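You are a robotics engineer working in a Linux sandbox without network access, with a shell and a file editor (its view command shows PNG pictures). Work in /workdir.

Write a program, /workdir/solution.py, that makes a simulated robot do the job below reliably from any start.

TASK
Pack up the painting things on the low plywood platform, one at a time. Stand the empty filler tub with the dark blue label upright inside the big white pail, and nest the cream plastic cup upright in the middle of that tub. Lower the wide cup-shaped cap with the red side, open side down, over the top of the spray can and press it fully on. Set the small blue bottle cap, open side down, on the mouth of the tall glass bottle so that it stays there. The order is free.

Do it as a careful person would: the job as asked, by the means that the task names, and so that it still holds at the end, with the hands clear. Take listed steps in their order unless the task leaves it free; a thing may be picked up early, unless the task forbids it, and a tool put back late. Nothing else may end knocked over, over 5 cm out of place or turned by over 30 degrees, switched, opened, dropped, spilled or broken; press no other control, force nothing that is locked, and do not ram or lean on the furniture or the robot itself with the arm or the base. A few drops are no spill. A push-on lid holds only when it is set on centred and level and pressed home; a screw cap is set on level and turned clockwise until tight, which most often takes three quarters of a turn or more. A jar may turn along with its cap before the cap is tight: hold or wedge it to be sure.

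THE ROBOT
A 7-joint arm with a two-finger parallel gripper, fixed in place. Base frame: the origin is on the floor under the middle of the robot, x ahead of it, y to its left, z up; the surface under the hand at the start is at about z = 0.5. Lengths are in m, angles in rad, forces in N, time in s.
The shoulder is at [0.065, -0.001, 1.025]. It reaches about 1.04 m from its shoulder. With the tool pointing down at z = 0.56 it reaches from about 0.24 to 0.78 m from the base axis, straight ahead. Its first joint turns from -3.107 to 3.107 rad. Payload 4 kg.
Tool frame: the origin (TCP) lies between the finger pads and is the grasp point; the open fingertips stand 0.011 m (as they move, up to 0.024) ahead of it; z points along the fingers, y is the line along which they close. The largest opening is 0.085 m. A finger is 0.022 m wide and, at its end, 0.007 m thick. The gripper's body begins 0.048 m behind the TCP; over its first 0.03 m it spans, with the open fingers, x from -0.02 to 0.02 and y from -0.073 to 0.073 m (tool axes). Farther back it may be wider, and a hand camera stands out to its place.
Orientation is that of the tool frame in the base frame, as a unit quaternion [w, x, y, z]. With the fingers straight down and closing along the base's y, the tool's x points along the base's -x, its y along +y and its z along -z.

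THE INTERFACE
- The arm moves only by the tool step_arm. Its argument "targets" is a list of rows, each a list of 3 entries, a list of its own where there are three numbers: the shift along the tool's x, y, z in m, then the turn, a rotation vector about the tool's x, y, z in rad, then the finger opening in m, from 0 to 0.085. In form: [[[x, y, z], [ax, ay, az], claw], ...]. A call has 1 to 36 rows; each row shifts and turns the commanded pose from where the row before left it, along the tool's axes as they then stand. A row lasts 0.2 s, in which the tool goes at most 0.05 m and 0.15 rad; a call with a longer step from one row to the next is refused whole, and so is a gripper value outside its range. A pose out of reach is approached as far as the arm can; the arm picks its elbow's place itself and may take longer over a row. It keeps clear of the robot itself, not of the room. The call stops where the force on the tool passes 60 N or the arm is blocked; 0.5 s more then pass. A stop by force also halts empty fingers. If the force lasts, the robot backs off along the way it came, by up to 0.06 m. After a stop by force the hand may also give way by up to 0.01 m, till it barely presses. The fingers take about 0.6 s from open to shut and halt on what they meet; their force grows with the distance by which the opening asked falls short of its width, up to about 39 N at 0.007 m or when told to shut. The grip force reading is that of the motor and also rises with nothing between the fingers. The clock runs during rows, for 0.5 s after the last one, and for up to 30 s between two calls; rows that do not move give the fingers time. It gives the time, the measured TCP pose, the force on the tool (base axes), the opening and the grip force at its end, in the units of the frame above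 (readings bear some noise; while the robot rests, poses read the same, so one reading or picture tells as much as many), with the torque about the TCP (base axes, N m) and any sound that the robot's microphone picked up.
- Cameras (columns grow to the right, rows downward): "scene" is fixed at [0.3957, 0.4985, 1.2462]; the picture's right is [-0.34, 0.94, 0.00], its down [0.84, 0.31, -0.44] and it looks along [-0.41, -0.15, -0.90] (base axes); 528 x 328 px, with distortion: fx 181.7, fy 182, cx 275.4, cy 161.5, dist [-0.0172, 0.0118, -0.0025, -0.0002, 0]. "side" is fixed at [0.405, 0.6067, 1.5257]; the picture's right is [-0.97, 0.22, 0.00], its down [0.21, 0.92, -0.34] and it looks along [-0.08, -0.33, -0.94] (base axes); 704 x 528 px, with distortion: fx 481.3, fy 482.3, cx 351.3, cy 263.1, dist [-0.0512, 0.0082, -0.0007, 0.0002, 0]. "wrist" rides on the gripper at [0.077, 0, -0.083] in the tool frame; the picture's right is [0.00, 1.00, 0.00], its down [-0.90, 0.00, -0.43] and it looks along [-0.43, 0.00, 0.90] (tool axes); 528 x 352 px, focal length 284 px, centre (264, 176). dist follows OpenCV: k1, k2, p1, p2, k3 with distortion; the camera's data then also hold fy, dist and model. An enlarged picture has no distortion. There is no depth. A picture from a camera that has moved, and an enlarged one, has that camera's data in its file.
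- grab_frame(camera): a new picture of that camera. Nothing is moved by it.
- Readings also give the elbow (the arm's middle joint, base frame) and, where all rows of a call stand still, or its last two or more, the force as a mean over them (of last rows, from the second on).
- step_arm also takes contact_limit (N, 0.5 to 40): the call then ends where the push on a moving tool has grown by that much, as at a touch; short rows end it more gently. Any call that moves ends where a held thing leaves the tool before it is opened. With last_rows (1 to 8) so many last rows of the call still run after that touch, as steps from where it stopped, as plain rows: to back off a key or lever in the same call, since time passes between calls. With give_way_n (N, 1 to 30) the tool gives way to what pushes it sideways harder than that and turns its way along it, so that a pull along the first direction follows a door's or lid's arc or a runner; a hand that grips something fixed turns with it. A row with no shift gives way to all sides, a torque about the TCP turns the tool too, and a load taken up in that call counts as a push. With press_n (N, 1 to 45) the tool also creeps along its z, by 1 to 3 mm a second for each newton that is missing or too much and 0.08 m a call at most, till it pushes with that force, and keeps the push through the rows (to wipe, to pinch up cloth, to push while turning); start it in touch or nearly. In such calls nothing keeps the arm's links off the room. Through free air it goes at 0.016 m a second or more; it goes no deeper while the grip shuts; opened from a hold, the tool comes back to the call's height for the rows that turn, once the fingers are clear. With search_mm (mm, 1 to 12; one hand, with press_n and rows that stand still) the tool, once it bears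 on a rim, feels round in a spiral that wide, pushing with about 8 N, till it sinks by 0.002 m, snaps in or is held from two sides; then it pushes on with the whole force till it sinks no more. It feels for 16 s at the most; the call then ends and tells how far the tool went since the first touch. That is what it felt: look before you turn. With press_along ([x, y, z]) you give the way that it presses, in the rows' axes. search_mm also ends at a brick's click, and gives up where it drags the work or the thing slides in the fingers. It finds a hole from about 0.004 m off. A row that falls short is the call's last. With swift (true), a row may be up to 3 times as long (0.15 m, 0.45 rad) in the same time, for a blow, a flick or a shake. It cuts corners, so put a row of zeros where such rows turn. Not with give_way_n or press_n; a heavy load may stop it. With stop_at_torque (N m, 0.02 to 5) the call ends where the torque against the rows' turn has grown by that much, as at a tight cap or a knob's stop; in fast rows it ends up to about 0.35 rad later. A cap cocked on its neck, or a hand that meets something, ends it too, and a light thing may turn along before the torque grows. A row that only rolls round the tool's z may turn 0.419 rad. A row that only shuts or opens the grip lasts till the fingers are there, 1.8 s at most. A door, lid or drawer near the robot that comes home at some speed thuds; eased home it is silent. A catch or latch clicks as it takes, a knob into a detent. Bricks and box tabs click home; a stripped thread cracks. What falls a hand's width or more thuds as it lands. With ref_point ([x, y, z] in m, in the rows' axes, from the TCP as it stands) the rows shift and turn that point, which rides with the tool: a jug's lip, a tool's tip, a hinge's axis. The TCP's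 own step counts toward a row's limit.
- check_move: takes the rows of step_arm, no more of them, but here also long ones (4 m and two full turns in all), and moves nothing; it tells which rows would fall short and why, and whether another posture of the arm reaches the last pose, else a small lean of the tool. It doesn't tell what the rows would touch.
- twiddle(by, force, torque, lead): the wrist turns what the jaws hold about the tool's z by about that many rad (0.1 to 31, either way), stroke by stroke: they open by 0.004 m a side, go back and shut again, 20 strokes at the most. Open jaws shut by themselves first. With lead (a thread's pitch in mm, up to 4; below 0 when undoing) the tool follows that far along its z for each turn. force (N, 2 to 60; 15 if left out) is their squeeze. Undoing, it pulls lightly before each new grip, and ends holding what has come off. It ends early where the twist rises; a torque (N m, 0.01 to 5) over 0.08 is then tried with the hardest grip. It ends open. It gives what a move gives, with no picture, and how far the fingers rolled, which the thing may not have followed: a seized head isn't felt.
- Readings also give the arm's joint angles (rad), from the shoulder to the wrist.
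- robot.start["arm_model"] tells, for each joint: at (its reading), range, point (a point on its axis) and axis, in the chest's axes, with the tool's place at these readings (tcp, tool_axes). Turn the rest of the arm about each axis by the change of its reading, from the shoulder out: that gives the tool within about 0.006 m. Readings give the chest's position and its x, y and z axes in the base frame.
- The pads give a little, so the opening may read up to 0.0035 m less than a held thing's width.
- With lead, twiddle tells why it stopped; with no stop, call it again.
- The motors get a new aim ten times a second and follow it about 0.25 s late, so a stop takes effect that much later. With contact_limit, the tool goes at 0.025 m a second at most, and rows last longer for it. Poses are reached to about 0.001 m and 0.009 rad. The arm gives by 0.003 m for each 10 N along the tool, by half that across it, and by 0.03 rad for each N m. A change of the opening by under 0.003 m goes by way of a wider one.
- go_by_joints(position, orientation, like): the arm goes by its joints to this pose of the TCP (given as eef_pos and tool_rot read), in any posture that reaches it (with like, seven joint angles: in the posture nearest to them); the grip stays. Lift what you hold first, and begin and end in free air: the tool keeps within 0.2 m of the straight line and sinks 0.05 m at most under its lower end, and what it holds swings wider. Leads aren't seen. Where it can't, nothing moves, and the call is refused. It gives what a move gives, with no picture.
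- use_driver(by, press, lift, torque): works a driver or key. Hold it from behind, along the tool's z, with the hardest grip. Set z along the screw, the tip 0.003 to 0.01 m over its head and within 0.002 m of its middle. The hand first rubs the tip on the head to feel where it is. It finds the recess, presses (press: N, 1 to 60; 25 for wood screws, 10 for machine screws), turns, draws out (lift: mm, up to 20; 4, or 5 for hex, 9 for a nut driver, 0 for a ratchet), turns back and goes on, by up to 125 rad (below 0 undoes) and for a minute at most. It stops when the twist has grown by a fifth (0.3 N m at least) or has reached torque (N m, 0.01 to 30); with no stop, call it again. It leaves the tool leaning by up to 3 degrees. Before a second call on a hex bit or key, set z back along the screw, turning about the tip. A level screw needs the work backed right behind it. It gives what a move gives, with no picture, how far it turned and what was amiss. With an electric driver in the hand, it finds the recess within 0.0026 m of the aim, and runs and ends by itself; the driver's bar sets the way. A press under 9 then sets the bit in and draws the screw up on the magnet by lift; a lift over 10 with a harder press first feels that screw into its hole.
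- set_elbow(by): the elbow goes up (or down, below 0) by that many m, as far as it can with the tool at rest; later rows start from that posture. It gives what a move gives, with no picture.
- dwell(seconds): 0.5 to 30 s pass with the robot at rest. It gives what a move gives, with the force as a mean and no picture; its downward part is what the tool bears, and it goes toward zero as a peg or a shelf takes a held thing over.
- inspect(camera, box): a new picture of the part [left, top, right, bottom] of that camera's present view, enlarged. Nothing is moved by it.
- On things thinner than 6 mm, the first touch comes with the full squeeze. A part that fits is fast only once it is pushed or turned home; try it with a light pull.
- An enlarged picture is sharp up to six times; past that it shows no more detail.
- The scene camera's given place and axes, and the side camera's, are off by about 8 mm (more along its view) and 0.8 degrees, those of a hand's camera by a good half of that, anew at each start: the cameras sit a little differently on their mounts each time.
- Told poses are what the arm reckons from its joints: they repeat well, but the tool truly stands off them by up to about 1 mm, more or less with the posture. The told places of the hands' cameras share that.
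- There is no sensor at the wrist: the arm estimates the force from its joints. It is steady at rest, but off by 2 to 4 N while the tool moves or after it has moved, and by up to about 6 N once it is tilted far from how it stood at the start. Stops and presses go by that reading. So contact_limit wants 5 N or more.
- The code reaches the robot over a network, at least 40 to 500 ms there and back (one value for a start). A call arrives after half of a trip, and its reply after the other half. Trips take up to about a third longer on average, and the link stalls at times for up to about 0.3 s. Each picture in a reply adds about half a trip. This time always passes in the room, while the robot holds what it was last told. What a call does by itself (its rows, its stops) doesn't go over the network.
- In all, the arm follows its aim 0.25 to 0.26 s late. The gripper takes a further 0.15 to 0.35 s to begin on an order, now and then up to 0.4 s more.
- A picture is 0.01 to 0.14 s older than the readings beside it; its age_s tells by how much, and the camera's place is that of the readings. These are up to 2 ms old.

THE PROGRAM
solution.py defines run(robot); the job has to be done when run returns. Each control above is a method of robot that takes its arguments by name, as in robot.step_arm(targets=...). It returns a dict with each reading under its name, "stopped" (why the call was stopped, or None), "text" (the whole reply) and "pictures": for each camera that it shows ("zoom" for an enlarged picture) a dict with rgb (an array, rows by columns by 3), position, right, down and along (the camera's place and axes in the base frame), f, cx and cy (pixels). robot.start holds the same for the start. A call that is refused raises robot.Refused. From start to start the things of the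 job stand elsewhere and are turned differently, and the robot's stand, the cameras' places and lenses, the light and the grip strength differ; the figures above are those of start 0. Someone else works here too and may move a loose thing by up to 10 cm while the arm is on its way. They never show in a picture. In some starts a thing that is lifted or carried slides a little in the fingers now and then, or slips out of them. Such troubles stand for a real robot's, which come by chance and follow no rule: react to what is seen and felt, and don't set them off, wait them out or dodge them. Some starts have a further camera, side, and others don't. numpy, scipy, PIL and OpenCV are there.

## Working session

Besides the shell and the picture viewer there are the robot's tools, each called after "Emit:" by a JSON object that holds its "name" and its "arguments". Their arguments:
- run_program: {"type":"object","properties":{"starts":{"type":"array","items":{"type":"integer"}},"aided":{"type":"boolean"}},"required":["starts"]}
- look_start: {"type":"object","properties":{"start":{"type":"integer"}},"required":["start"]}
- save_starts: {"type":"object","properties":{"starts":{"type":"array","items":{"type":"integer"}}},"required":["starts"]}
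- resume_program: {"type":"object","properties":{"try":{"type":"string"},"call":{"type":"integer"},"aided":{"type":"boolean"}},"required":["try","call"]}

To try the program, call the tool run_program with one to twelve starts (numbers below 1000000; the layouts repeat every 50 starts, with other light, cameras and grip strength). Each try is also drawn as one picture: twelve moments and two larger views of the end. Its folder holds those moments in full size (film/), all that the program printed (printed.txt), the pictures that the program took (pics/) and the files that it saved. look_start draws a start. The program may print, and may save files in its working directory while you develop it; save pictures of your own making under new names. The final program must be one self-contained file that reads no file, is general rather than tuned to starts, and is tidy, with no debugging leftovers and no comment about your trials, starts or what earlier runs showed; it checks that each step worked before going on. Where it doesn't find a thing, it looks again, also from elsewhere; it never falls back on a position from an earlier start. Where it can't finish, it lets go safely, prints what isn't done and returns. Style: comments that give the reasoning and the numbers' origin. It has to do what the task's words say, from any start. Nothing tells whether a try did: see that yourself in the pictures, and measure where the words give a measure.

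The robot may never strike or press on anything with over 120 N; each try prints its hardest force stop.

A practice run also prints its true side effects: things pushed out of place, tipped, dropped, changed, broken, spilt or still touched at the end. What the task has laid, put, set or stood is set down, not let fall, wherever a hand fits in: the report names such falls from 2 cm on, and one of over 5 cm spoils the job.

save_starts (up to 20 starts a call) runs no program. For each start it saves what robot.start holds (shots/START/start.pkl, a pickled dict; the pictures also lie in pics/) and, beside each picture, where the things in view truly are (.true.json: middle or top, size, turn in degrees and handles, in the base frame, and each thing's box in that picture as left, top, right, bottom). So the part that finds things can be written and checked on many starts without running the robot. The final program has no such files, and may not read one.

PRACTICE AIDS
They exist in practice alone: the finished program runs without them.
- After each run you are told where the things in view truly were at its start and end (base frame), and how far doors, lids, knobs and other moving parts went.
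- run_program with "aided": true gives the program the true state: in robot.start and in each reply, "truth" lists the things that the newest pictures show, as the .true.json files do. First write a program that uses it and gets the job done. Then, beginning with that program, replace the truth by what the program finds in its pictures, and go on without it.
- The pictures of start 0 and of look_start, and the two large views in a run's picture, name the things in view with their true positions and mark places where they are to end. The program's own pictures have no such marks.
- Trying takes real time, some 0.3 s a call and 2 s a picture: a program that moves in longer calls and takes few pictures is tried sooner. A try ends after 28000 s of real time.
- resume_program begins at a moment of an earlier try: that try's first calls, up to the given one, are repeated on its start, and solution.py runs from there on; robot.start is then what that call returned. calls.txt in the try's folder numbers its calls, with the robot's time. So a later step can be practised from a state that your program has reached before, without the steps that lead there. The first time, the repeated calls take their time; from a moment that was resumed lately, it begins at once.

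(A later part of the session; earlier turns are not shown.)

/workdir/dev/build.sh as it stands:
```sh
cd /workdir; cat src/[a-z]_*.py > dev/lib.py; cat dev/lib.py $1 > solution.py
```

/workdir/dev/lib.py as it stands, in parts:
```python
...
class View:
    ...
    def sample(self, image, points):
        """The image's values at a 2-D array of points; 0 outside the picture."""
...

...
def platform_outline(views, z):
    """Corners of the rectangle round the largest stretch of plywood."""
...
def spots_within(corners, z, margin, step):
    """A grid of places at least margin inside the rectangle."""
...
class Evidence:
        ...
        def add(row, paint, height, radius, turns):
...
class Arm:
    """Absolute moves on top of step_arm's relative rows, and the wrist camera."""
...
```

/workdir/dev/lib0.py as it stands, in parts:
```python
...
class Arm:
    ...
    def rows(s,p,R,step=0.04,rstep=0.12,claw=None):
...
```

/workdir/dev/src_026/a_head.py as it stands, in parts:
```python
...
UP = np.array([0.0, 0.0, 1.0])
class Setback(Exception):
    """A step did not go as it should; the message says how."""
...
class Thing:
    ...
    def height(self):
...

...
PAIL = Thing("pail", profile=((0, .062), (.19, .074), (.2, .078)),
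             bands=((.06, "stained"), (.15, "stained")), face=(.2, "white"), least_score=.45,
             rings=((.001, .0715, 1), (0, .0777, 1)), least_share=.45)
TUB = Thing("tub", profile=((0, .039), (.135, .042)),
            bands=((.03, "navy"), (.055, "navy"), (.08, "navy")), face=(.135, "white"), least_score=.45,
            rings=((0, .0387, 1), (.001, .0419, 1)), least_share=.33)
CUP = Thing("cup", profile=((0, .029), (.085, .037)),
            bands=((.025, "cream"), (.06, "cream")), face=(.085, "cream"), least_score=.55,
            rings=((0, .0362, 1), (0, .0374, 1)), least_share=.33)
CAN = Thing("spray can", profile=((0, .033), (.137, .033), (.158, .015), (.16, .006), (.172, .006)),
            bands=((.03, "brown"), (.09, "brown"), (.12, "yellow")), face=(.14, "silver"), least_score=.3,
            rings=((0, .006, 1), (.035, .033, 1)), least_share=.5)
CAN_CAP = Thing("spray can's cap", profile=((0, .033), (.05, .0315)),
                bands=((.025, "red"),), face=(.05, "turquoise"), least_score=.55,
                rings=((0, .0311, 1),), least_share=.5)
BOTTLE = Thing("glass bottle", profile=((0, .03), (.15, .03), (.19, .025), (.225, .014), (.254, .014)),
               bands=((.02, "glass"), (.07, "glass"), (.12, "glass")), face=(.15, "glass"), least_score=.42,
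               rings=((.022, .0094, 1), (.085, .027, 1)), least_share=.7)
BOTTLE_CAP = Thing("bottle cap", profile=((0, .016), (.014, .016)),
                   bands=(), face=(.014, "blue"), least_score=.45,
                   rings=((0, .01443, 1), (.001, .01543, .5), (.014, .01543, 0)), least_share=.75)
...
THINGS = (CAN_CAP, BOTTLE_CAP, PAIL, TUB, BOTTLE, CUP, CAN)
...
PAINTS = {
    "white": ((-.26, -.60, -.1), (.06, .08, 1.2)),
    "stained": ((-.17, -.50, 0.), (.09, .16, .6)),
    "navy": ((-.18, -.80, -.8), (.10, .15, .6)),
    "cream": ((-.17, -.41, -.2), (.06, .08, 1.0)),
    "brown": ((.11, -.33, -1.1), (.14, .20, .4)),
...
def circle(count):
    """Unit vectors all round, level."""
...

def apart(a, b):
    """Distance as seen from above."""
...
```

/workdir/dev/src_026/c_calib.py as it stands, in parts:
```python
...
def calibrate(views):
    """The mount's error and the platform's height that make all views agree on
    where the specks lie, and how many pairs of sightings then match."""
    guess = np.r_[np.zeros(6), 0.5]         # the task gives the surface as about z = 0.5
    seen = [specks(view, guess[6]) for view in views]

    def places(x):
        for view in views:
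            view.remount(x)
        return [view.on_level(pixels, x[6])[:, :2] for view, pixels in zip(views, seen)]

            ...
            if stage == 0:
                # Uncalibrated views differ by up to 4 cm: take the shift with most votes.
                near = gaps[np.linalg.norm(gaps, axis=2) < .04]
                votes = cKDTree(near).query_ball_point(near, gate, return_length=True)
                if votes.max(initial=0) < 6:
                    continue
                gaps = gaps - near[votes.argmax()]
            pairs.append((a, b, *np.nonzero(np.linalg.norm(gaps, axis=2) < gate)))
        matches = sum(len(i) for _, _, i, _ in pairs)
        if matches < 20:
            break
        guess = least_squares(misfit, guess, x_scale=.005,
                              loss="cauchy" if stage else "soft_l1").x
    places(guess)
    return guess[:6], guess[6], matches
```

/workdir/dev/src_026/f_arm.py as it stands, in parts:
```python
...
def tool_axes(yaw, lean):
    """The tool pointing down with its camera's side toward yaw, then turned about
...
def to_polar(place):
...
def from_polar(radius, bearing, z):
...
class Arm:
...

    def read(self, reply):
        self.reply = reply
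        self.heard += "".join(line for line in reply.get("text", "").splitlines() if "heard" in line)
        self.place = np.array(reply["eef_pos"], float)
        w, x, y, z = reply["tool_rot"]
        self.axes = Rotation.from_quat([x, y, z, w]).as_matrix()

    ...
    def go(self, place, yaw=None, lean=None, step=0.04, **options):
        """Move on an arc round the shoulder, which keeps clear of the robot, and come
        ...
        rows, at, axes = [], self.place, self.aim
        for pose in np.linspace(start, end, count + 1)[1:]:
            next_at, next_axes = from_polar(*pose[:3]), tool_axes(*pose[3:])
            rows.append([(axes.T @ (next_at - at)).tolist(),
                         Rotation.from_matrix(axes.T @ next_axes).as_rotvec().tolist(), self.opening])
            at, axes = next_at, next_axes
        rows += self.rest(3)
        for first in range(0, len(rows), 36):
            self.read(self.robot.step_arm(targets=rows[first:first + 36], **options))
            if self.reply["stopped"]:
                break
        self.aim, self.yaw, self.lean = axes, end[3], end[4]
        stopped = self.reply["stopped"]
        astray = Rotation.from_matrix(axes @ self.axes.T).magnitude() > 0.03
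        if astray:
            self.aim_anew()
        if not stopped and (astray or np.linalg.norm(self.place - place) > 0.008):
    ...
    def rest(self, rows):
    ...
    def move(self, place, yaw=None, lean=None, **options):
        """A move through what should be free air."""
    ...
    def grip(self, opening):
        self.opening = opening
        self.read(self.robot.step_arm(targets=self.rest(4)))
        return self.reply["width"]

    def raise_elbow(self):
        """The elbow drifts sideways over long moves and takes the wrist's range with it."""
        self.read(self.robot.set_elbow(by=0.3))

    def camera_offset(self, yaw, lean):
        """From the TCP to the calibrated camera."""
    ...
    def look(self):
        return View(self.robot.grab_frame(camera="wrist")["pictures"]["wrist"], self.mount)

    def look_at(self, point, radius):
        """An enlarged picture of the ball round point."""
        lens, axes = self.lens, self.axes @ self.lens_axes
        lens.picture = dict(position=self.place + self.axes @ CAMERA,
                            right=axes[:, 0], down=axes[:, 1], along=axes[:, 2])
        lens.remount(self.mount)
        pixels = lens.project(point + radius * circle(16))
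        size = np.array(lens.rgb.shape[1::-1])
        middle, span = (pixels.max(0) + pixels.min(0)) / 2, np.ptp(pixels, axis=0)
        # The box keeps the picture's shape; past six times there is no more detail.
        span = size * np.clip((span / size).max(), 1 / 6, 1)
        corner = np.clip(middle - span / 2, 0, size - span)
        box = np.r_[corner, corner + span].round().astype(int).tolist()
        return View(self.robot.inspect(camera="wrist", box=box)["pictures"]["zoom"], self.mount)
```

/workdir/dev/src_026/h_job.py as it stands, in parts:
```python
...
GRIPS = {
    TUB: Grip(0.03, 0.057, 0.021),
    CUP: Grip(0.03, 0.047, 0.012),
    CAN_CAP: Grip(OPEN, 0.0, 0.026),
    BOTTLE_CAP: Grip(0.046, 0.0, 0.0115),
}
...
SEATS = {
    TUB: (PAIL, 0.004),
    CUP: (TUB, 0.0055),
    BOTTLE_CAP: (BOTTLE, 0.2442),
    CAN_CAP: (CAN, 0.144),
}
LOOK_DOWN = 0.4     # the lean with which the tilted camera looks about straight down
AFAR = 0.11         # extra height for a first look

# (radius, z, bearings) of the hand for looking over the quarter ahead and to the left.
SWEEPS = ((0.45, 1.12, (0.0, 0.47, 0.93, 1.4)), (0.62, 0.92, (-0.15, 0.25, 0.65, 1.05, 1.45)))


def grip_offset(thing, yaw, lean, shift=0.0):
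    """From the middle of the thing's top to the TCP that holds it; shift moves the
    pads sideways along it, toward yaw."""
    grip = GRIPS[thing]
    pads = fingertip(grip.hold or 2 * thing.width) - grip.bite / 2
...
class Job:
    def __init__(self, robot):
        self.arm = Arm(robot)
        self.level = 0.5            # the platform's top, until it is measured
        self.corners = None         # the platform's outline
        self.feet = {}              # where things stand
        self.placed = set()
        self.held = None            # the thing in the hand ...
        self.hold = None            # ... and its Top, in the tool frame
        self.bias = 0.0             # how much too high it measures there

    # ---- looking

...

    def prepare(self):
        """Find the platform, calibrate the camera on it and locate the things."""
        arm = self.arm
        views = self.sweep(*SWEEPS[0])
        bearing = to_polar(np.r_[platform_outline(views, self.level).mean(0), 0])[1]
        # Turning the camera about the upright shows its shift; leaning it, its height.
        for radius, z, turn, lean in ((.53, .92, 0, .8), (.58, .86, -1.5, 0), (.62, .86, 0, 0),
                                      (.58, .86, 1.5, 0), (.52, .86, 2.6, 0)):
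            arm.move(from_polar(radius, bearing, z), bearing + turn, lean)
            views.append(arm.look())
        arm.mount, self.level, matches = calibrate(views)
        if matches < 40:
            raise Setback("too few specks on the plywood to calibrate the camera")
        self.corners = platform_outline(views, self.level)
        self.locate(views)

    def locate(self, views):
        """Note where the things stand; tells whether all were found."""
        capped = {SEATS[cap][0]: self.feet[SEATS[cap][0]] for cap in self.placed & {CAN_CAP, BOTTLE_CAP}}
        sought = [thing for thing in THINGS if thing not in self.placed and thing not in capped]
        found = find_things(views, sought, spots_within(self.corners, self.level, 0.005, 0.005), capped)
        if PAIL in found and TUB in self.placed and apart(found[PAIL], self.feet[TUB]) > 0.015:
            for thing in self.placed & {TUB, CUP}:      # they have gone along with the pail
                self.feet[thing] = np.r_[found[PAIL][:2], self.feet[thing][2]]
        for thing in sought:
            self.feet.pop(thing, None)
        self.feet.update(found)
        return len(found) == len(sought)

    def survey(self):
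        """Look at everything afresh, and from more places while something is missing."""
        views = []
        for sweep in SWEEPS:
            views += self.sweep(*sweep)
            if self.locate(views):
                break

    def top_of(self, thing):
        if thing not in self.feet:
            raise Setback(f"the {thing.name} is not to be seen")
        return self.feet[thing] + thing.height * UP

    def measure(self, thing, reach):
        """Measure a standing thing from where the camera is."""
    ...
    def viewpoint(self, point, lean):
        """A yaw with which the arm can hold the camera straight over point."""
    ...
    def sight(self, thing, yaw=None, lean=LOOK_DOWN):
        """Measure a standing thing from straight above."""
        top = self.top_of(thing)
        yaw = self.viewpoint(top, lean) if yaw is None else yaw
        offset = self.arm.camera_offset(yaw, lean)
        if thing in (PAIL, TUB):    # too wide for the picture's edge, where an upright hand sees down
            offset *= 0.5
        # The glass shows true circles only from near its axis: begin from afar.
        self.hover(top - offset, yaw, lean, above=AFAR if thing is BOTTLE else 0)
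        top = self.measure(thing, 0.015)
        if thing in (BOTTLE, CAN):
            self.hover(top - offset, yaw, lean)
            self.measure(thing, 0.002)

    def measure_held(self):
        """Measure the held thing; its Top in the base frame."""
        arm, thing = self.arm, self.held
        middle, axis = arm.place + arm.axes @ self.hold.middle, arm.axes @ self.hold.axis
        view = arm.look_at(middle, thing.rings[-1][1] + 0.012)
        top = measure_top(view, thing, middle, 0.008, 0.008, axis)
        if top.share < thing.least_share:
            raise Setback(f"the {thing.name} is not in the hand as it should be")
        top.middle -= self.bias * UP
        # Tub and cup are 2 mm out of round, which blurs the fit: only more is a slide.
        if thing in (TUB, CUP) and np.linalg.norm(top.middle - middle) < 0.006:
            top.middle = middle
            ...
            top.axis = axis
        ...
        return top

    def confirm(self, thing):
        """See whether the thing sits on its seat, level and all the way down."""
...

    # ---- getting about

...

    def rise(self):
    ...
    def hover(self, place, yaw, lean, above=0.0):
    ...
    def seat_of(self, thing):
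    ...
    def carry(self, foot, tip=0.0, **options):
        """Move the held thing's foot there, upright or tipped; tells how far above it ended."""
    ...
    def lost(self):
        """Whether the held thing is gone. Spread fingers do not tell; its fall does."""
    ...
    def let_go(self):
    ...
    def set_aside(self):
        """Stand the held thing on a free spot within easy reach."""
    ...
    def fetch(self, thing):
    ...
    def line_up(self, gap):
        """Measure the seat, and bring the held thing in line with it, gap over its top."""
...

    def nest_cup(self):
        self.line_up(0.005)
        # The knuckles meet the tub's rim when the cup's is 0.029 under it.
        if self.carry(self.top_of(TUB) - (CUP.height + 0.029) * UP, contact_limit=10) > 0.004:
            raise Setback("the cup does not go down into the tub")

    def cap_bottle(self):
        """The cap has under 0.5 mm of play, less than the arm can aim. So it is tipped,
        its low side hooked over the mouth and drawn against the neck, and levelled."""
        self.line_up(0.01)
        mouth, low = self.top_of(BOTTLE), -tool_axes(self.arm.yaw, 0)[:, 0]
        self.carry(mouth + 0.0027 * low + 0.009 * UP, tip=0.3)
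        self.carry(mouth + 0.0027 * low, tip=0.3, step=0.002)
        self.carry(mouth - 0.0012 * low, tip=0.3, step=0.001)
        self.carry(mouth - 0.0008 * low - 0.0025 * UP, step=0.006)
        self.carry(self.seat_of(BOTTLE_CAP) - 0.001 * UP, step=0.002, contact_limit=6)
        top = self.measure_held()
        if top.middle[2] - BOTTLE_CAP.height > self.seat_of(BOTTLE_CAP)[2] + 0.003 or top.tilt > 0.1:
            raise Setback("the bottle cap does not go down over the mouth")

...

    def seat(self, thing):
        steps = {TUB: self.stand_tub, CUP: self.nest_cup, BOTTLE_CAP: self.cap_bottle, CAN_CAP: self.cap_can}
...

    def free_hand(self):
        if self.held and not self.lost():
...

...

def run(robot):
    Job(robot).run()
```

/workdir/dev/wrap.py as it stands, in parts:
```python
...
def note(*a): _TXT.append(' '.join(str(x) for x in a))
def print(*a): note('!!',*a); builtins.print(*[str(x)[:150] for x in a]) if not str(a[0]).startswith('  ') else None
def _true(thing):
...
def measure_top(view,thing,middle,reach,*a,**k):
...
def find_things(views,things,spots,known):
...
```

View /workdir/v/a.png

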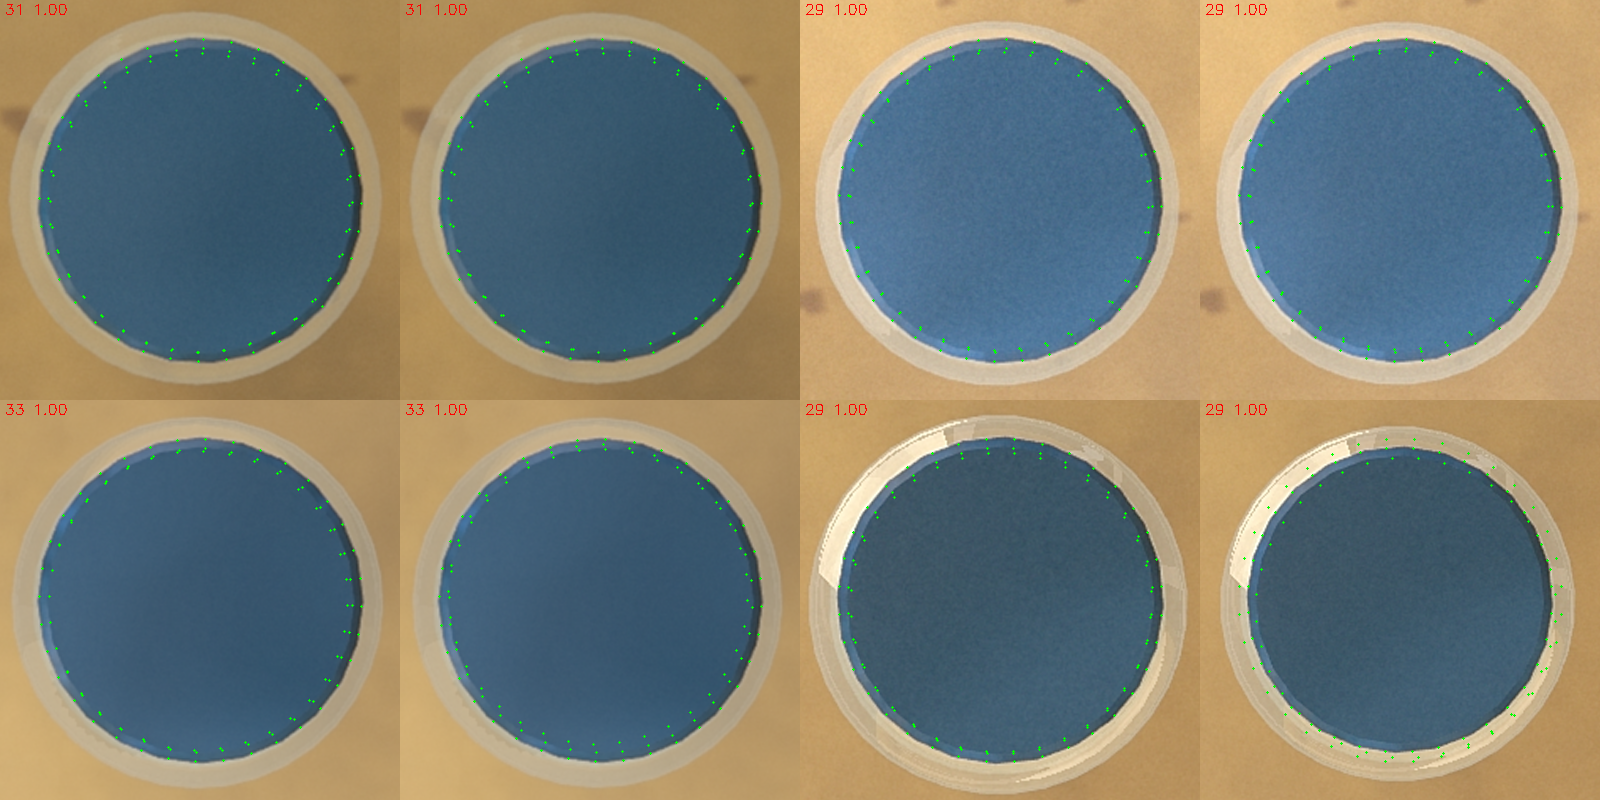

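```bash
cd /workdir; python3 - <<'E'
f='src/h_job.py'
s=open(f).read()
def sub(a,b):
    global s
    assert s.count(a)==1,(a[:60],s.count(a)); s=s.replace(a,b)
def between(a,b,new):
    global s
    i=s.index(a); j=s.index(b,i) if b else len(s); s=s[:i]+new+s[j:]
between('    def prepare(self):','    def top_of(self','''    def prepare(self):
        """Find the platform and calibrate the camera on it."""
        arm, views = self.arm, []
        for sweep in SWEEPS:
            with suppress(Setback):
                views += self.sweep(*sweep)
                bearing = to_polar(np.r_[platform_outline(views, self.level).mean(0), 0])[1]
                for radius, z, turn, lean in CALIBRATION_POSES:
                    arm.move(from_polar(radius, bearing, z), bearing + turn, lean)
                    views.append(arm.look())
                arm.mount, self.level = calibrate(views)
                self.corners = platform_outline(views, self.level)
                return
        raise Setback("the platform is not seen well enough to calibrate the camera on it")

    def survey(self):
        """Look afresh where things stand, and from more places while one is missing."""
        capped = {SEATS[cap][0] for cap in self.placed & {CAN_CAP, BOTTLE_CAP}}
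        known = {base: self.feet[base] for base in capped}
        sought = [thing for thing in THINGS if thing not in self.placed | capped]
        spots, views = spots_within(self.corners, self.level, 0.005, 0.005), []
        for sweep in SWEEPS:
            views += self.sweep(*sweep)
            found = find_things(views, sought, spots, known)
            if len(found) == len(sought):
                break
        # A thing to be packed that is not found has left its place; the others may
        # just look different with something on them, and are measured before use.
        for thing in SEATS.keys() - self.placed:
            self.feet.pop(thing, None)
        self.feet.update(found)
        if TUB in self.placed and apart(self.feet[PAIL], self.feet[TUB]) > 0.02:
            self.feet[TUB] = self.seat_of(TUB)      # it has gone along with the pail

''')
sub('''        if thing in (PAIL, TUB):    # too wide for the picture's edge, where an upright hand sees down
            offset *= 0.5
''','''        wide = thing in (PAIL, TUB)
        if wide and lean < LOOK_DOWN:       # an upright hand sees down at the picture's very edge
            offset *= 0.5
''')
sub('''        top = self.measure(thing, 0.015)
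        if thing in (BOTTLE, CAN):
''','''        top = self.measure(thing, 0.025 if wide else 0.015)
        if not wide:
''')
sub('''        # Tub and cup are 2 mm out of round, which blurs the fit: only more is a slide.
''','''        # The thin rims of tub and cup measure a few mm off from so close: only more is a slide.
''')
between('    def confirm(self, thing):','    # ---- getting about','''    def look_into_tub(self):
        """From straight above: how much lighter its rim is than what lies around it,
        and how far down its wall the cup's cream begins (None if it does not)."""
        self.sight(TUB)
        top = self.top_of(TUB)
        view = self.arm.look_at(top, 0.05)
        colours = view.colours()

        def colour(depth, radius):
            return np.median(view.sample(colours, top - depth * UP + radius * circle(36)[None])[0], 0)

        rim, depths = colour(0, 0.0403), np.arange(0.002, 0.07, 0.002)
        # Cream has 0.19 more log G/B than white (see PAINTS); half of that tells them apart.
        cream = np.array([colour(depth, 0.037)[1] > rim[1] + 0.095 for depth in depths])
        return rim[2] - colour(0, 0.047)[2], depths[cream.argmax()] if cream[-1] else None

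    def check_tub(self):
        """Inside the pail it has no room to do anything but stand."""
        self.feet[TUB] = self.seat_of(TUB)
        # The empty pail's floor shows as a circle of that size too, but is darker.
        if self.look_into_tub()[0] < 0.1:
            raise Setback("the tub is not to be seen in the pail")
        return True

    def check_cup(self):
        """It fills the tub's width, so inside it is upright and in the middle."""
        depth = self.look_into_tub()[1]
        if depth is None:
            raise Setback("the cup is not to be seen in the tub")
        self.cup_gap = TUB.height - SEATS[CUP][1] - CUP.height - depth
        return True

    def check_cap(self, cap):
        """Its height and tilt show from 0.08 aside, to about 2 mm and 0.05 rad."""
        seat = self.seat_of(cap) + cap.height * UP
        yaw = self.viewpoint(seat, LOOK_DOWN)
        aside = 0.08 * tool_axes(yaw, 0)[:, 1]
        self.hover(seat + aside - self.arm.camera_offset(yaw, LOOK_DOWN), yaw, LOOK_DOWN)
        top = measure_top(self.arm.look_at(seat, cap.width + 0.02), cap, seat, 0.015, 0.012)
        if top.share < cap.least_share:
            raise Setback(f"the {cap.name} is not to be seen on the {SEATS[cap][0].name}")
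        self.feet[cap] = top.middle - cap.height * UP
        return top.middle[2] < seat[2] + 0.0045 and top.tilt < 0.12

    def confirm(self, thing):
        """Whether the thing sits as it should. If it is there but does not, it can be
        taken from there; if it is not there at all, that is a Setback."""
        self.placed.discard(thing)
        if self.check_tub() if thing is TUB else self.check_cup() if thing is CUP else self.check_cap(thing):
            self.placed.add(thing)
        return thing in self.placed

''')
sub('''        arm, thing = self.arm, self.held
        arm.grip(GRIPS[thing].free)
''','''        arm, grip = self.arm, GRIPS[self.held]
        if not grip.hold:       # a squeeze let off at once can flick the thing aside
            arm.grip(2 * self.held.width + 0.004)
        arm.grip(grip.free)
''')
between('    def nest_cup(self):','    def cap_bottle(self):','''    def nest_cup(self):
        """The cup's rim all but fills the tub, and neither is quite round: at half of all
        turns they wedge for good. Rubbing the cup's taper down one side of the tub and
        then the other slides the tub about, and it turns itself to where they fit."""
        self.line_up(0.005)
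        flush = self.top_of(TUB) - CUP.height * UP      # the cup's foot when both rims are level
        if self.carry(flush + 0.05 * UP, contact_limit=8) > 0.004:
            raise Setback("the cup does not go into the tub")
        # Across the fingers the pail leaves the hand room. Under 0.01 the tub only rocks.
        across, offsets = tool_axes(self.arm.yaw, 0)[:, 0], (0, *(0.015, -0.015) * 3, 0)
        for start, end in zip(offsets, offsets[1:]):
            self.carry(flush + 0.05 * UP + start * across)
            self.carry(flush + 0.012 * UP + end * across, step=0.01)
        # The knuckles meet the tub's rim when the cup's is 0.029 under it; from there it
        # slides down by itself. Stopped sooner, it stays too: it would lift the tub with it.
        self.carry(flush - 0.028 * UP, contact_limit=8)

''')
between('''        self.carry(self.seat_of(BOTTLE_CAP) - 0.001 * UP''','    def seat(self, thing):','''        # Aiming past the seat, only the bottle can hold it at the right height.
        self.carry(self.seat_of(BOTTLE_CAP) - 0.006 * UP, step=0.002, contact_limit=6)
        self.require_seated(0.003, 0.1)

    def cap_can(self):
        """Press in steps of 2 mm, each of which adds 4 N, until it snaps home."""
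        arm = self.arm
        self.line_up(0.005)
        resting = arm.reply["wrist_force"][2]
        self.carry(self.seat_of(CAN_CAP), contact_limit=8)
        for _ in range(10):
            push = arm.reply["wrist_force"][2] - resting
            if "snap" in arm.heard or push > 30:
                break
            arm.go(arm.place - 0.002 * UP)
        arm.go(arm.place + 0.0005 * push * UP)      # take the load off before letting go
        if "snap" not in arm.heard:
            self.require_seated(0.002, 0.05)

    def require_seated(self, gap, tilt):
        cap, top = self.held, self.measure_held()
        if abs(top.middle[2] - cap.height - self.seat_of(cap)[2]) > gap or top.tilt > tilt:
            raise Setback(f"the {cap.name} does not go fully onto the {SEATS[cap][0].name}")

''')
between('    def free_hand(self):',None,'''    # ---- the whole job

    def free_hand(self):
        if self.held and not self.lost():
            self.set_aside()
        elif self.held:
            self.let_go()

    def pack(self, thing):
        """Bring the thing to its seat, beginning afresh after each setback."""
        for _ in range(ATTEMPTS):
            try:
                self.free_hand()
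                if thing not in self.placed:
                    self.survey()
                # What does not stand on the platform may be at its seat already.
                if (thing in self.placed or thing not in self.feet) and self.confirm(thing):
                    return
                self.fetch(thing)
                self.seat(thing)
                if self.confirm(thing):
                    return
            except Setback as trouble:
                print(f"Setback with the {thing.name}: {trouble}.")

    def withdraw(self):
        """Leave the hand empty and clear of everything."""
        with suppress(Setback):
            self.free_hand()
        if self.held:       # there was no way to a free spot: down where it is, till it touches
            self.arm.go(np.r_[self.arm.place[:2], self.level], contact_limit=6)
            self.let_go()
        with suppress(Setback):
            self.rise()

    def run(self):
        try:
            self.prepare()
            # The second round sees that all still holds, and redoes what does not.
            for thing in (*SEATS, *SEATS):
                self.pack(thing)
        except Setback as trouble:
            print(f"Cannot begin: {trouble}.")
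        self.withdraw()
        for thing, (base, _) in SEATS.items():
            state = "Done" if thing in self.placed else "NOT done"
            print(f"{state}: {thing.name} to {base.name}.")
        if CUP in self.placed and self.cup_gap > 0.012:
            print(f"The cup is wedged in the tub about {self.cup_gap:.2f} m above its floor.")


def run(robot):
    Job(robot).run()
''')
sub('''        self.bias = 0.0             # how much too high it measures there
''','''        self.bias = 0.0             # how much too high it measures there
        self.cup_gap = 0.0          # between the nested cup and the tub's floor
''')
sub('''SWEEPS = ((0.45, 1.12, (0.0, 0.47, 0.93, 1.4)), (0.62, 0.92, (-0.15, 0.25, 0.65, 1.05, 1.45)))
''','''SWEEPS = ((0.45, 1.12, (0.0, 0.47, 0.93, 1.4)), (0.62, 0.92, (-0.15, 0.25, 0.65, 1.05, 1.45)))

# (radius, z, turn, lean) of the hand over the platform. Turning the camera about the
# upright shows its shift on the mount; leaning it, its height.
CALIBRATION_POSES = ((.53, .92, 0, .8), (.58, .86, -1.5, 0), (.62, .86, 0, 0),
                     (.58, .86, 1.5, 0), (.52, .86, 2.6, 0))
''')
sub('''AFAR = 0.11         # extra height for a first look
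''','''AFAR = 0.11         # extra height for a first look
ATTEMPTS = 4        # for each thing in each round
''')
sub('''        self.bias = 0.0
        self.bias = self.measure_held().middle[2] - top[2]
''','''        self.bias = 0.0
        self.bias = self.measure_held().middle[2] - top[2]
''')
open(f,'w').write(s)

f='src/c_calib.py'; s=open(f).read()
sub('''    where the specks lie, and how many pairs of sightings then match."""''','''    where the specks lie."""''')
sub('''        matches = sum(len(i) for _, _, i, _ in pairs)
        if matches < 20:
            break
''','''        if sum(len(i) for _, _, i, _ in pairs) < 40:     # too few to trust for 7 unknowns
            raise Setback("too few specks on the plywood match")
''')
sub("return guess[:6], guess[6], matches","return guess[:6], guess[6]")
open(f,'w').write(s)

f='src/f_arm.py'; s=open(f).read()
sub('''    def read(self, reply):''','''    def call(self, control, **arguments):
        try:
            return getattr(self.robot, control)(**arguments)
        except self.robot.Refused as refusal:
            raise Setback(f"{control} was refused ({refusal})") from refusal

    def read(self, reply):''')
sub('self.robot.step_arm(targets=rows[first:first + 36], **options)','self.call("step_arm", targets=rows[first:first + 36], **options)')
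sub('self.robot.step_arm(targets=self.rest(4))','self.call("step_arm", targets=self.rest(4))')
sub('self.robot.set_elbow(by=0.3)','self.call("set_elbow", by=0.3)')
sub('self.robot.grab_frame(camera="wrist")','self.call("grab_frame", camera="wrist")')
sub('self.robot.inspect(camera="wrist", box=box)','self.call("inspect", camera="wrist", box=box)')
open(f,'w').write(s)

f='dev/wrap.py'; s=open(f).read()
sub("if not str(a[0]).startswith('  ') else None","if not str(a[0]).startswith(('  ','Done')) else None")
sub("def run(robot):","""_li=Job.look_into_tub
def _look(s):
    r=_li(s); note('  look_into_tub',r); return r
Job.look_into_tub=_look
_lg=Job.let_go
def _let(s):
    h=s.held; _lg(s); t=_true(h); note('  left',h.name,t and (t.get('centre'),t.get('tilt')))
Job.let_go=_let
def run(robot):""")
open(f,'w').write(s)
E
sed -i 's/rings=((0, .0362, 1), (0, .0374, 1)), least_share=.33)/rings=((0, .0362, 1), (0, .0374, 1)), least_share=.35)/' src/a_head.py
grep -c "set_elbow" runs/026_start3/calls.txt; sh dev/build.sh dev/wrap.py; python3 -c "import solution"
```

```text
17
```

Emit:
{"name": "run_program", "arguments": {"starts": [1,3,6,9,19,2], "aided": true}}

```text
start 1: the program ran to its end; ended at 454 s after 228 calls; force stops 0; side effects: none; picture: runs/036_start1/film.png
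truly, at the start (base frame, m): screw cap middle [0.579, 0.24, 0.507], turned -45.0 degrees; glass bottle middle [0.597, 0.458, 0.627], turned -179.0 degrees; spray paint can middle [0.414, 0.27, 0.586], turned -30.0 degrees; empty filler tub middle [0.681, 0.049, 0.567], turned -44.0 degrees; white pot top [0.281, 0.536, 0.504], turned 133.0 degrees; plastic cup middle [0.682, 0.335, 0.542], turned -113.0 degrees
truly, at the end (base frame, m): screw cap middle [0.597, 0.458, 0.751], turned -42.0 degrees; glass bottle middle [0.597, 0.458, 0.627], turned -179.0 degrees; spray paint can middle [0.414, 0.268, 0.586], turned -30.0 degrees; empty filler tub middle [0.282, 0.536, 0.571], turned 28.0 degrees; white pot top [0.281, 0.536, 0.504], turned 133.0 degrees; plastic cup middle [0.281, 0.537, 0.552], turned -75.0 degrees; spray can cap middle [0.414, 0.268, 0.669], turned -64.0 degrees; white pail middle [0.281, 0.536, 0.6], turned 133.0 degrees

start 3: the program ran to its end; ended at 578 s after 281 calls; force stops 0; side effects: none; picture: runs/036_start3/film.png
truly, at the start (base frame, m): screw cap middle [0.588, 0.248, 0.507], turned -45.0 degrees; glass bottle middle [0.547, 0.433, 0.627], turned 30.0 degrees; spray paint can middle [0.498, 0.211, 0.586], turned -125.0 degrees; empty filler tub middle [0.662, 0.095, 0.567], turned -169.0 degrees; white pot top [0.248, 0.509, 0.504], turned -88.0 degrees; plastic cup middle [0.712, 0.281, 0.542], turned 148.0 degrees
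truly, at the end (base frame, m): screw cap middle [0.547, 0.433, 0.751], turned 18.0 degrees; glass bottle middle [0.547, 0.433, 0.627], turned 30.0 degrees; spray paint can middle [0.498, 0.211, 0.586], turned -124.0 degrees; empty filler tub middle [0.247, 0.507, 0.571], turned -110.0 degrees; plastic cup middle [0.247, 0.507, 0.552], turned -162.0 degrees; spray can cap middle [0.498, 0.211, 0.669], turned -55.0 degrees
Setback with the cup: the cup is not where it was.
Setback with the cup: the cup is not in the hand as it should be.

start 6: the program ran to its end; ended at 516 s after 245 calls; force stops 0; side effects: none; picture: runs/036_start6/film.png
truly, at the start (base frame, m): screw cap middle [0.677, 0.215, 0.507], turned -45.0 degrees; glass bottle middle [0.646, 0.344, 0.627], turned 129.0 degrees; spray paint can middle [0.551, 0.144, 0.586], turned 60.0 degrees; empty filler tub middle [0.738, 0.269, 0.567], turned 32.0 degrees; plastic cup middle [0.822, 0.058, 0.542], turned 42.0 degrees
truly, at the end (base frame, m): screw cap middle [0.646, 0.344, 0.751], turned -34.0 degrees; glass bottle middle [0.646, 0.344, 0.627], turned 129.0 degrees; spray paint can middle [0.551, 0.144, 0.586], turned 60.0 degrees; empty filler tub middle [0.297, 0.49, 0.571], turned 76.0 degrees; plastic cup middle [0.297, 0.49, 0.551], turned 101.0 degrees; spray can cap middle [0.551, 0.144, 0.669], turned -82.0 degrees

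start 9: the program ran to its end; ended at 385 s after 207 calls; force stops 0; side effects: none; picture: runs/036_start9/film.png
truly, at the start (base frame, m): screw cap middle [0.531, 0.289, 0.507], turned -45.0 degrees; glass bottle middle [0.375, 0.395, 0.627], turned 145.0 degrees; spray paint can middle [0.459, 0.344, 0.586], turned 14.0 degrees; empty filler tub middle [0.608, 0.014, 0.567], turned 55.0 degrees; white pot top [0.196, 0.521, 0.504], turned -139.0 degrees; plastic cup middle [0.662, 0.333, 0.542], turned 99.0 degrees
truly, at the end (base frame, m): screw cap middle [0.375, 0.395, 0.751], turned -93.0 degrees; glass bottle middle [0.375, 0.395, 0.627], turned 145.0 degrees; spray paint can middle [0.46, 0.344, 0.586], turned 14.0 degrees; empty filler tub middle [0.197, 0.521, 0.571], turned 120.0 degrees; white pot top [0.196, 0.521, 0.504], turned -139.0 degrees; plastic cup middle [0.197, 0.522, 0.552], turned 146.0 degrees; spray can cap middle [0.46, 0.344, 0.669], turned -85.0 degrees

start 19: the program ran to its end; ended at 494 s after 213 calls; force stops 0; side effects: none; picture: runs/036_start19/film.png
truly, at the start (base frame, m): screw cap middle [0.435, 0.315, 0.507], turned -45.0 degrees; glass bottle middle [0.243, 0.4, 0.627], turned -66.0 degrees; spray paint can middle [0.405, 0.245, 0.586], turned -121.0 degrees; empty filler tub middle [0.624, 0.125, 0.567], turned -88.0 degrees; white pot top [0.109, 0.462, 0.504], turned -134.0 degrees; plastic cup middle [0.351, 0.363, 0.542], turned 123.0 degrees
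truly, at the end (base frame, m): screw cap middle [0.243, 0.4, 0.751], turned 84.0 degrees; glass bottle middle [0.243, 0.4, 0.627], turned -66.0 degrees; spray paint can middle [0.405, 0.245, 0.586], turned -121.0 degrees; empty filler tub middle [0.11, 0.463, 0.571], turned -26.0 degrees; white pot top [0.109, 0.462, 0.504], turned -134.0 degrees; plastic cup middle [0.109, 0.464, 0.552], turned 179.0 degrees; spray can cap middle [0.405, 0.245, 0.669], turned -77.0 degrees

start 2: the program ran to its end; ended at 393 s after 213 calls; force stops 0; side effects: none; picture: runs/036_start2/film.png
truly, at the start (base frame, m): screw cap middle [0.555, 0.265, 0.507], turned -45.0 degrees; glass bottle middle [0.605, 0.341, 0.627], turned -134.0 degrees; spray paint can middle [0.625, 0.232, 0.586], turned -140.0 degrees; empty filler tub middle [0.448, 0.23, 0.567], turned 54.0 degrees; white pot top [0.359, 0.375, 0.504], turned -28.0 degrees; plastic cup middle [0.652, 0.071, 0.542], turned -102.0 degrees; white pail middle [0.359, 0.375, 0.6], turned -28.0 degrees
truly, at the end (base frame, m): screw cap middle [0.605, 0.341, 0.751], turned -30.0 degrees; glass bottle middle [0.605, 0.341, 0.627], turned -134.0 degrees; spray paint can middle [0.626, 0.232, 0.586], turned -140.0 degrees; empty filler tub middle [0.358, 0.355, 0.571], turned 99.0 degrees; white pot top [0.359, 0.375, 0.504], turned -28.0 degrees; plastic cup middle [0.357, 0.355, 0.551], turned -55.0 degrees; spray can cap middle [0.626, 0.232, 0.669], turned -56.0 degrees; white pail middle [0.359, 0.375, 0.6], turned -28.0 degrees
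```

```bash
cd /workdir; sed -n 1,48p runs/036_start2/trace.txt | cut -c1-170; echo; grep -h "look_into_tub" runs/036_*/trace.txt | sed 's/np.float..//g' | tr '\n' ' '; echo; grep -B4 -A3 "not in the hand" runs/036_start3/trace.txt | cut -c1-170
```

```text
> survey call 20 t 33.4
  survey 0 []
> pick tub -0.055 0.0 0.0 call 29 t 50.6
  #0 tub d[-0.9 -1.9  0. ] tilt 0.0 sh 0.92 true err [-0.9  0.4  0.8] tilt 0 w 0.0299 0.0
  #1 tub d[ 0. -0.  0.] tilt 0.0 sh 0.72 true err [-0.9  0.3  0.8] tilt 0 w 0.0299 0.0
  #2 tub* d[1.2 1.2 2.3] tilt 1.3 sh 0.66 true err [ 2.4 -0.   2.1] tilt 1 w 0.0567 0.1
  #3 tub* d[-0.2  0.3  0.7] tilt 1.0 sh 0.70 true err [-0.2  0.1  0.3] tilt 1 w 0.0567 0.1
> seat tub call 42 t 79.4
  #4 pail d[2.6 1.6 0. ] tilt 0.0 sh 0.67 true err [-0.4  0.3  0.3] tilt 0 w 0.0567 0.0
  #5 tub* d[-0.4  0.3  0.3] tilt 1.4 sh 0.70 true err [-0.5  0.3  0.4] tilt 1 w 0.0567 0.1
  #6 tub* d[-0.2  0.   0.4] tilt 2.5 sh 0.73 true err [ 0.1 -1.4 -0. ] tilt 1 w 0.0567 0.0
  call 50 step_arm stopped: stopped in row 7: the force on the tool changed by as much a [] [0.3596, 0.3758, 0.6382] [0.3, -0.9, 1.5] 0.0567 t 103.4
> let_go call 50 t 103.4
  left tub ([0.359, 0.373, 0.571], 0)
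> confirm tub call 52 t 107.7
  #7 tub d[-0.1 -1.4  0. ] tilt 0.0 sh 0.71 true err [-0.5  0.9  0.8] tilt 0 w 0.0296 0.1
  look_into_tub (np.float32(1.0839143), None)
> survey call 56 t 111.8
  survey 1 []
> pick cup 0.118 0.0 0.0 call 65 t 124.7
  #8 cup d[-1.9  1.7  0. ] tilt 0.0 sh 0.66 true err [-0.9  0.3  0.8] tilt 0 w 0.0304 0.0
  #9 cup d[-0.3  0.3  0. ] tilt 0.0 sh 0.56 true err [-1.1  0.7  0.8] tilt 0 w 0.0304 0.1
  #10 cup* d[-1.8 -0.2 -1.1] tilt 1.3 sh 0.69 true err [-2.8  0.2 -1.3] tilt 1 w 0.0476 0.1
  #11 cup* d[ 0.3 -0.5  0.4] tilt 1.2 sh 0.66 true err [-0.2  1.   1.3] tilt 2 w 0.0476 0.1
> seat cup call 78 t 153.8
  #12 tub d[-0.1  0.1  0. ] tilt 0.0 sh 0.76 true err [-0.6  1.   0.8] tilt 0 w 0.0476 0.0
  #13 cup* d[-0.6 -1.8 -1.7] tilt 1.9 sh 0.64 true err [-1.8 -1.2 -0.6] tilt 2 w 0.0476 0.1
  #14 cup* d[0.9 0.2 0.6] tilt 1.7 sh 0.66 true err [0.2 0.8 1.8] tilt 2 w 0.0476 0.1
  MOVED empty filler tub [0.359, 0.373, 0.571] [0.368, 0.384, 0.571] 0 call 88
  MOVED empty filler tub [0.368, 0.384, 0.571] [0.35, 0.362, 0.571] 0 call 90
  MOVED empty filler tub [0.35, 0.362, 0.571] [0.365, 0.381, 0.573] 3 call 92
  MOVED empty filler tub [0.367, 0.383, 0.571] [0.352, 0.363, 0.571] 0 call 94
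  call 101 step_arm stopped: stopped in row 1: the force on the tool changed by as much a [] [0.359, 0.3757, 0.6588] [-1.3, -0.8, 0.9] 0.0476 t 201.1
> let_go call 101 t 201.1
  left cup ([0.357, 0.355, 0.551], 1)
> confirm cup call 103 t 205.2
  #15 tub d[ -0.9 -18.1   0. ] tilt 0.0 sh 0.67 true err [-0.5  0.9  0.8] tilt 0 w 0.0296 0.0
  look_into_tub (np.float32(1.0587845), np.float64(0.056))
> survey call 107 t 209.1
  survey 2 []
  #16 glass bottle d[-2.2 -0.6  0. ] tilt 0.0 sh 1.00 true err [-0.2  0.3  0.3] tilt 0 w 0.0853 0.0
  #17 glass bottle d[-0.1 -0.3  0. ] tilt 0.0 sh 1.00 true err [-0.3 -0.   0.3] tilt 0 w 0.0853 0.0
  #18 spray can d[-0.3  0.1  0. ] tilt 0.0 sh 0.88 true err [-0.6  0.3  0.3] tilt 0 w 0.0853 0.1
  #19 spray can d[0. 0. 0.] tilt 0.0 sh 0.99 true err [-0.6  0.4  0.3] tilt 0 w 0.0853 0.1
> pick bottle cap 0.301 0.3 0.0 call 124 t 234.6
  #20 bottle cap d[ 0.8 -1.7  0. ] tilt 0.0 sh 0.99 true err [-0.2  0.9  0.3] tilt 0 w 0.0463 0.1
  #21 bottle cap d[-0.1 -0.2  0. ] tilt 0.0 sh 1.00 true err [-0.3  0.7  0.3] tilt 0 w 0.0463 0.1
  #22 bottle cap* d[-0.4  0.2 -0.5] tilt 0.2 sh 1.00 true err [-0.8  0.  -0.2] tilt 0 w 0.0325 34.7

  look_into_tub ((1.2204185), None)   look_into_tub ((1.2544789), (0.048))   look_into_tub ((1.2054167), (0.05))   look_into_tub ((1.2195573), (0.048))   look_into_tub ((1.3495948), None)   look_into_tub ((1.3694894), (0.048))   look_into_tub ((1.3066945), (0.05))   look_into_tub ((1.319849), (0.048))   look_into_tub ((1.0839143), None)   look_into_tub ((1.0587845), (0.056))   look_into_tub ((1.024992), (0.056))   look_into_tub ((0.94051933), (0.054000000000000006))   look_into_tub ((1.1779265), None)   look_into_tub ((1.1905813), (0.05))   look_into_tub ((1.1772418), (0.05))   look_into_tub ((1.222712), (0.05))   look_into_tub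 ((1.2062111), None)   look_into_tub ((1.2019234), (0.048))   look_into_tub ((1.2102337), (0.05))   look_into_tub ((1.1878548), (0.05))   look_into_tub ((1.2278752), None)   look_into_tub ((1.1949382), (0.052000000000000005))   look_into_tub ((1.1866341), (0.052000000000000005))   look_into_tub ((1.1978245), (0.05)) 
  #11 cup d[ 0.5 -1.4  0. ] tilt 0.0 sh 0.64 true err [-0.1 -0.5  0.5] tilt 0 w 0.03 0.0
  #12 cup d[ 0.2 -0.2  0. ] tilt 0.0 sh 0.54 true err [ 0.1 -0.7  0.5] tilt 0 w 0.03 0.1
  #13 cup* d[ 0.2 -0.5  1.4] tilt 1.0 sh 0.71 true err [ 0.6 -1.2  0.9] tilt 1 w 0.0468 0.1
  #14 cup* d[-1.9 -1.5 -4.6] tilt 24.5 sh 0.32 true err [-14.9   1.8  29.2] tilt 0 w 0.0468 0.0
!! Setback with the cup: the cup is not in the hand as it should be.
> set_aside call 97 t 212.2
  #15 cup* d[-9.4 -3.2 -4. ] tilt 5.4 sh 0.18 true err [-80.4 -99.6  27.1] tilt 0 w 0.0468 0.1
> let_go call 102 t 224.6
```

View /workdir/runs/036_start2/film.png

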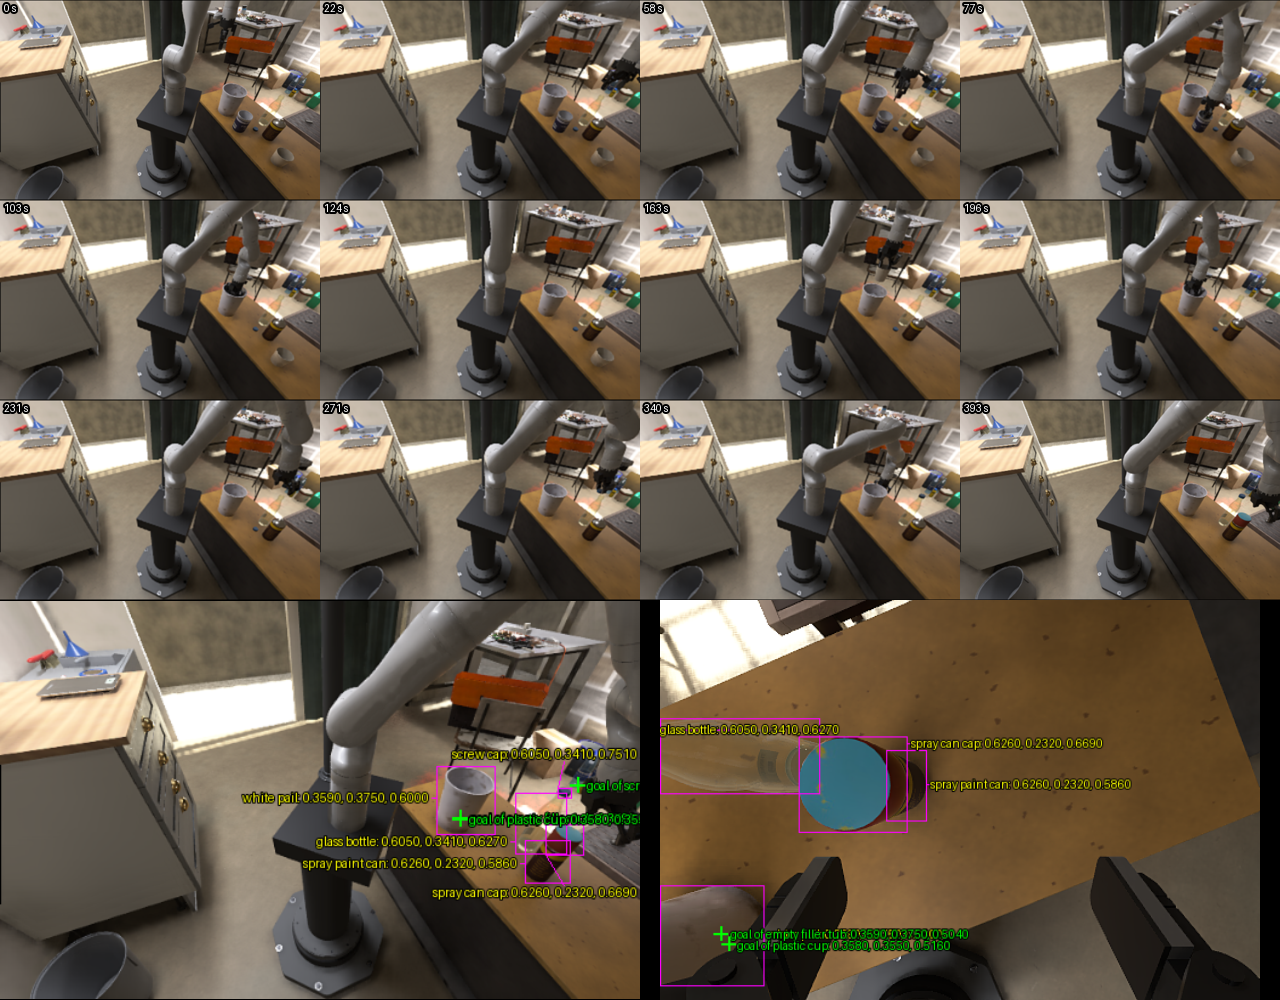

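```bash
cd /workdir; sed -n 84,88p runs/036_start2/calls.txt; cat > dev/e14.py <<'E'
def run(robot):
    a=Arm(robot); a.opening=0.047
    p0=a.place.copy(); yaw=a.yaw
    def st():
        T={t['name']:t for t in a.reply['truth']}
        c,t=T.get('plastic cup'),T.get('empty filler tub')
        return c,t,(c['yaw']-t['yaw'])%(360/14)-12.86
    ax=tool_axes(yaw,0)
    def tell(s=''):
        c,t,r=st(); f=lambda o:'%3.0f %3.0f %3.0f t%d'%(*((np.array(o['centre'])-P)@ax*1e3)[:2],o['centre'][2]*1e3,o['tilt'])
        print(s,'phi %3.0f tub'%r,f(t),'| cup',f(c),a.reply['wrist_force'],(a.reply['stopped'] or '')[:20])
    c,t,_=st()
    P=np.r_[p0[:2],p0[2]-(c['centre'][2]-.5955)]
    a.go(P+.05*UP,contact_limit=8); tell()
    offs=(0,*(0.015,-0.015)*3,0)
    for s,e in zip(offs,offs[1:]):
        a.go(P+.05*UP+s*ax[:,0]); tell('up  ')
        a.go(P+.012*UP+e*ax[:,0],step=.01); tell('%4.0f'%(e*1e3))
E
sh dev/build.sh dev/e14.py
```

```text
84 170.5 s step_arm
85 170.6 s inspect
86 174.1 s step_arm
87 175.6 s step_arm
88 177.8 s step_arm
```

Emit:
{"name": "resume_program", "arguments": {"try": "036_start2", "call": 85, "aided": true}}

```text
start 2: the program ran to its end; ended at 200 s after 16 calls; force stops 0; side effects: none; picture: runs/037_start2/film.png
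truly, at the start (base frame, m): screw cap middle [0.555, 0.265, 0.507], turned -45.0 degrees; glass bottle middle [0.605, 0.341, 0.627], turned -134.0 degrees; spray paint can middle [0.625, 0.232, 0.586], turned -140.0 degrees; empty filler tub middle [0.448, 0.23, 0.567], turned 54.0 degrees; white pot top [0.359, 0.375, 0.504], turned -28.0 degrees; plastic cup middle [0.652, 0.071, 0.542], turned -102.0 degrees; white pail middle [0.359, 0.375, 0.6], turned -28.0 degrees
truly, at the end (base frame, m): screw cap middle [0.555, 0.265, 0.507], turned -45.0 degrees; glass bottle middle [0.605, 0.341, 0.627], turned -134.0 degrees; spray paint can middle [0.625, 0.232, 0.586], turned -140.0 degrees; empty filler tub middle [0.369, 0.384, 0.571], turned 99.0 degrees; white pot top [0.359, 0.375, 0.504], turned -28.0 degrees; plastic cup middle [0.37, 0.385, 0.553], turned -55.0 degrees; white pail middle [0.359, 0.375, 0.6], turned -28.0 degrees; spray can cap middle [0.428, 0.548, 0.525], turned -45.0 degrees
 phi   2 tub  -1   2 571 t0 | cup  -0   2 646 t2 [0.2, -0.3, 0.9] 
up   phi   2 tub  -1   2 571 t0 | cup   0   3 647 t2 [-0.8, -0.1, 0.1] 
  15 phi   0 tub  13   2 572 t1 | cup  15   2 608 t2 [1.2, -0.4, -1.1] 
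up   phi   0 tub  13   2 571 t0 | cup  15   3 646 t2 [0.2, -0.5, -1.1] 
 -15 phi   3 tub -14   3 571 t0 | cup -15   4 608 t2 [0.3, 2.0, -0.6] 
up   phi   3 tub -15   2 571 t0 | cup -15   3 646 t2 [-1.0, 0.2, -1.8] 
  15 phi   6 tub   9   1 573 t3 | cup  15   2 608 t2 [-1.0, -0.6, -0.4] 
up   phi   8 tub  13   2 571 t0 | cup  14   3 646 t2 [-0.1, 0.4, -0.8] 
 -15 phi  12 tub -12   3 572 t2 | cup -15   4 608 t2 [-0.2, 0.6, -0.2] 
up   phi  12 tub -13   3 571 t0 | cup -15   3 646 t2 [-0.7, 0.3, -1.3] 
  15 phi -13 tub   9   1 573 t3 | cup  14   3 607 t2 [-0.6, -1.6, -0.5] 
up   phi -13 tub  14   3 571 t0 | cup  15   3 553 t2 [-0.1, -0.2, -1.4] 
 -15 phi -13 tub  14   3 571 t0 | cup  15   3 553 t2 [0.7, 0.5, 0.2] 
up   phi -13 tub  14   3 571 t0 | cup  15   3 553 t2 [-0.6, -1.1, -0.8] 
   0 phi -13 tub  14   3 571 t0 | cup  15   3 553 t2 [-1.9, 0.0, -0.8]
```

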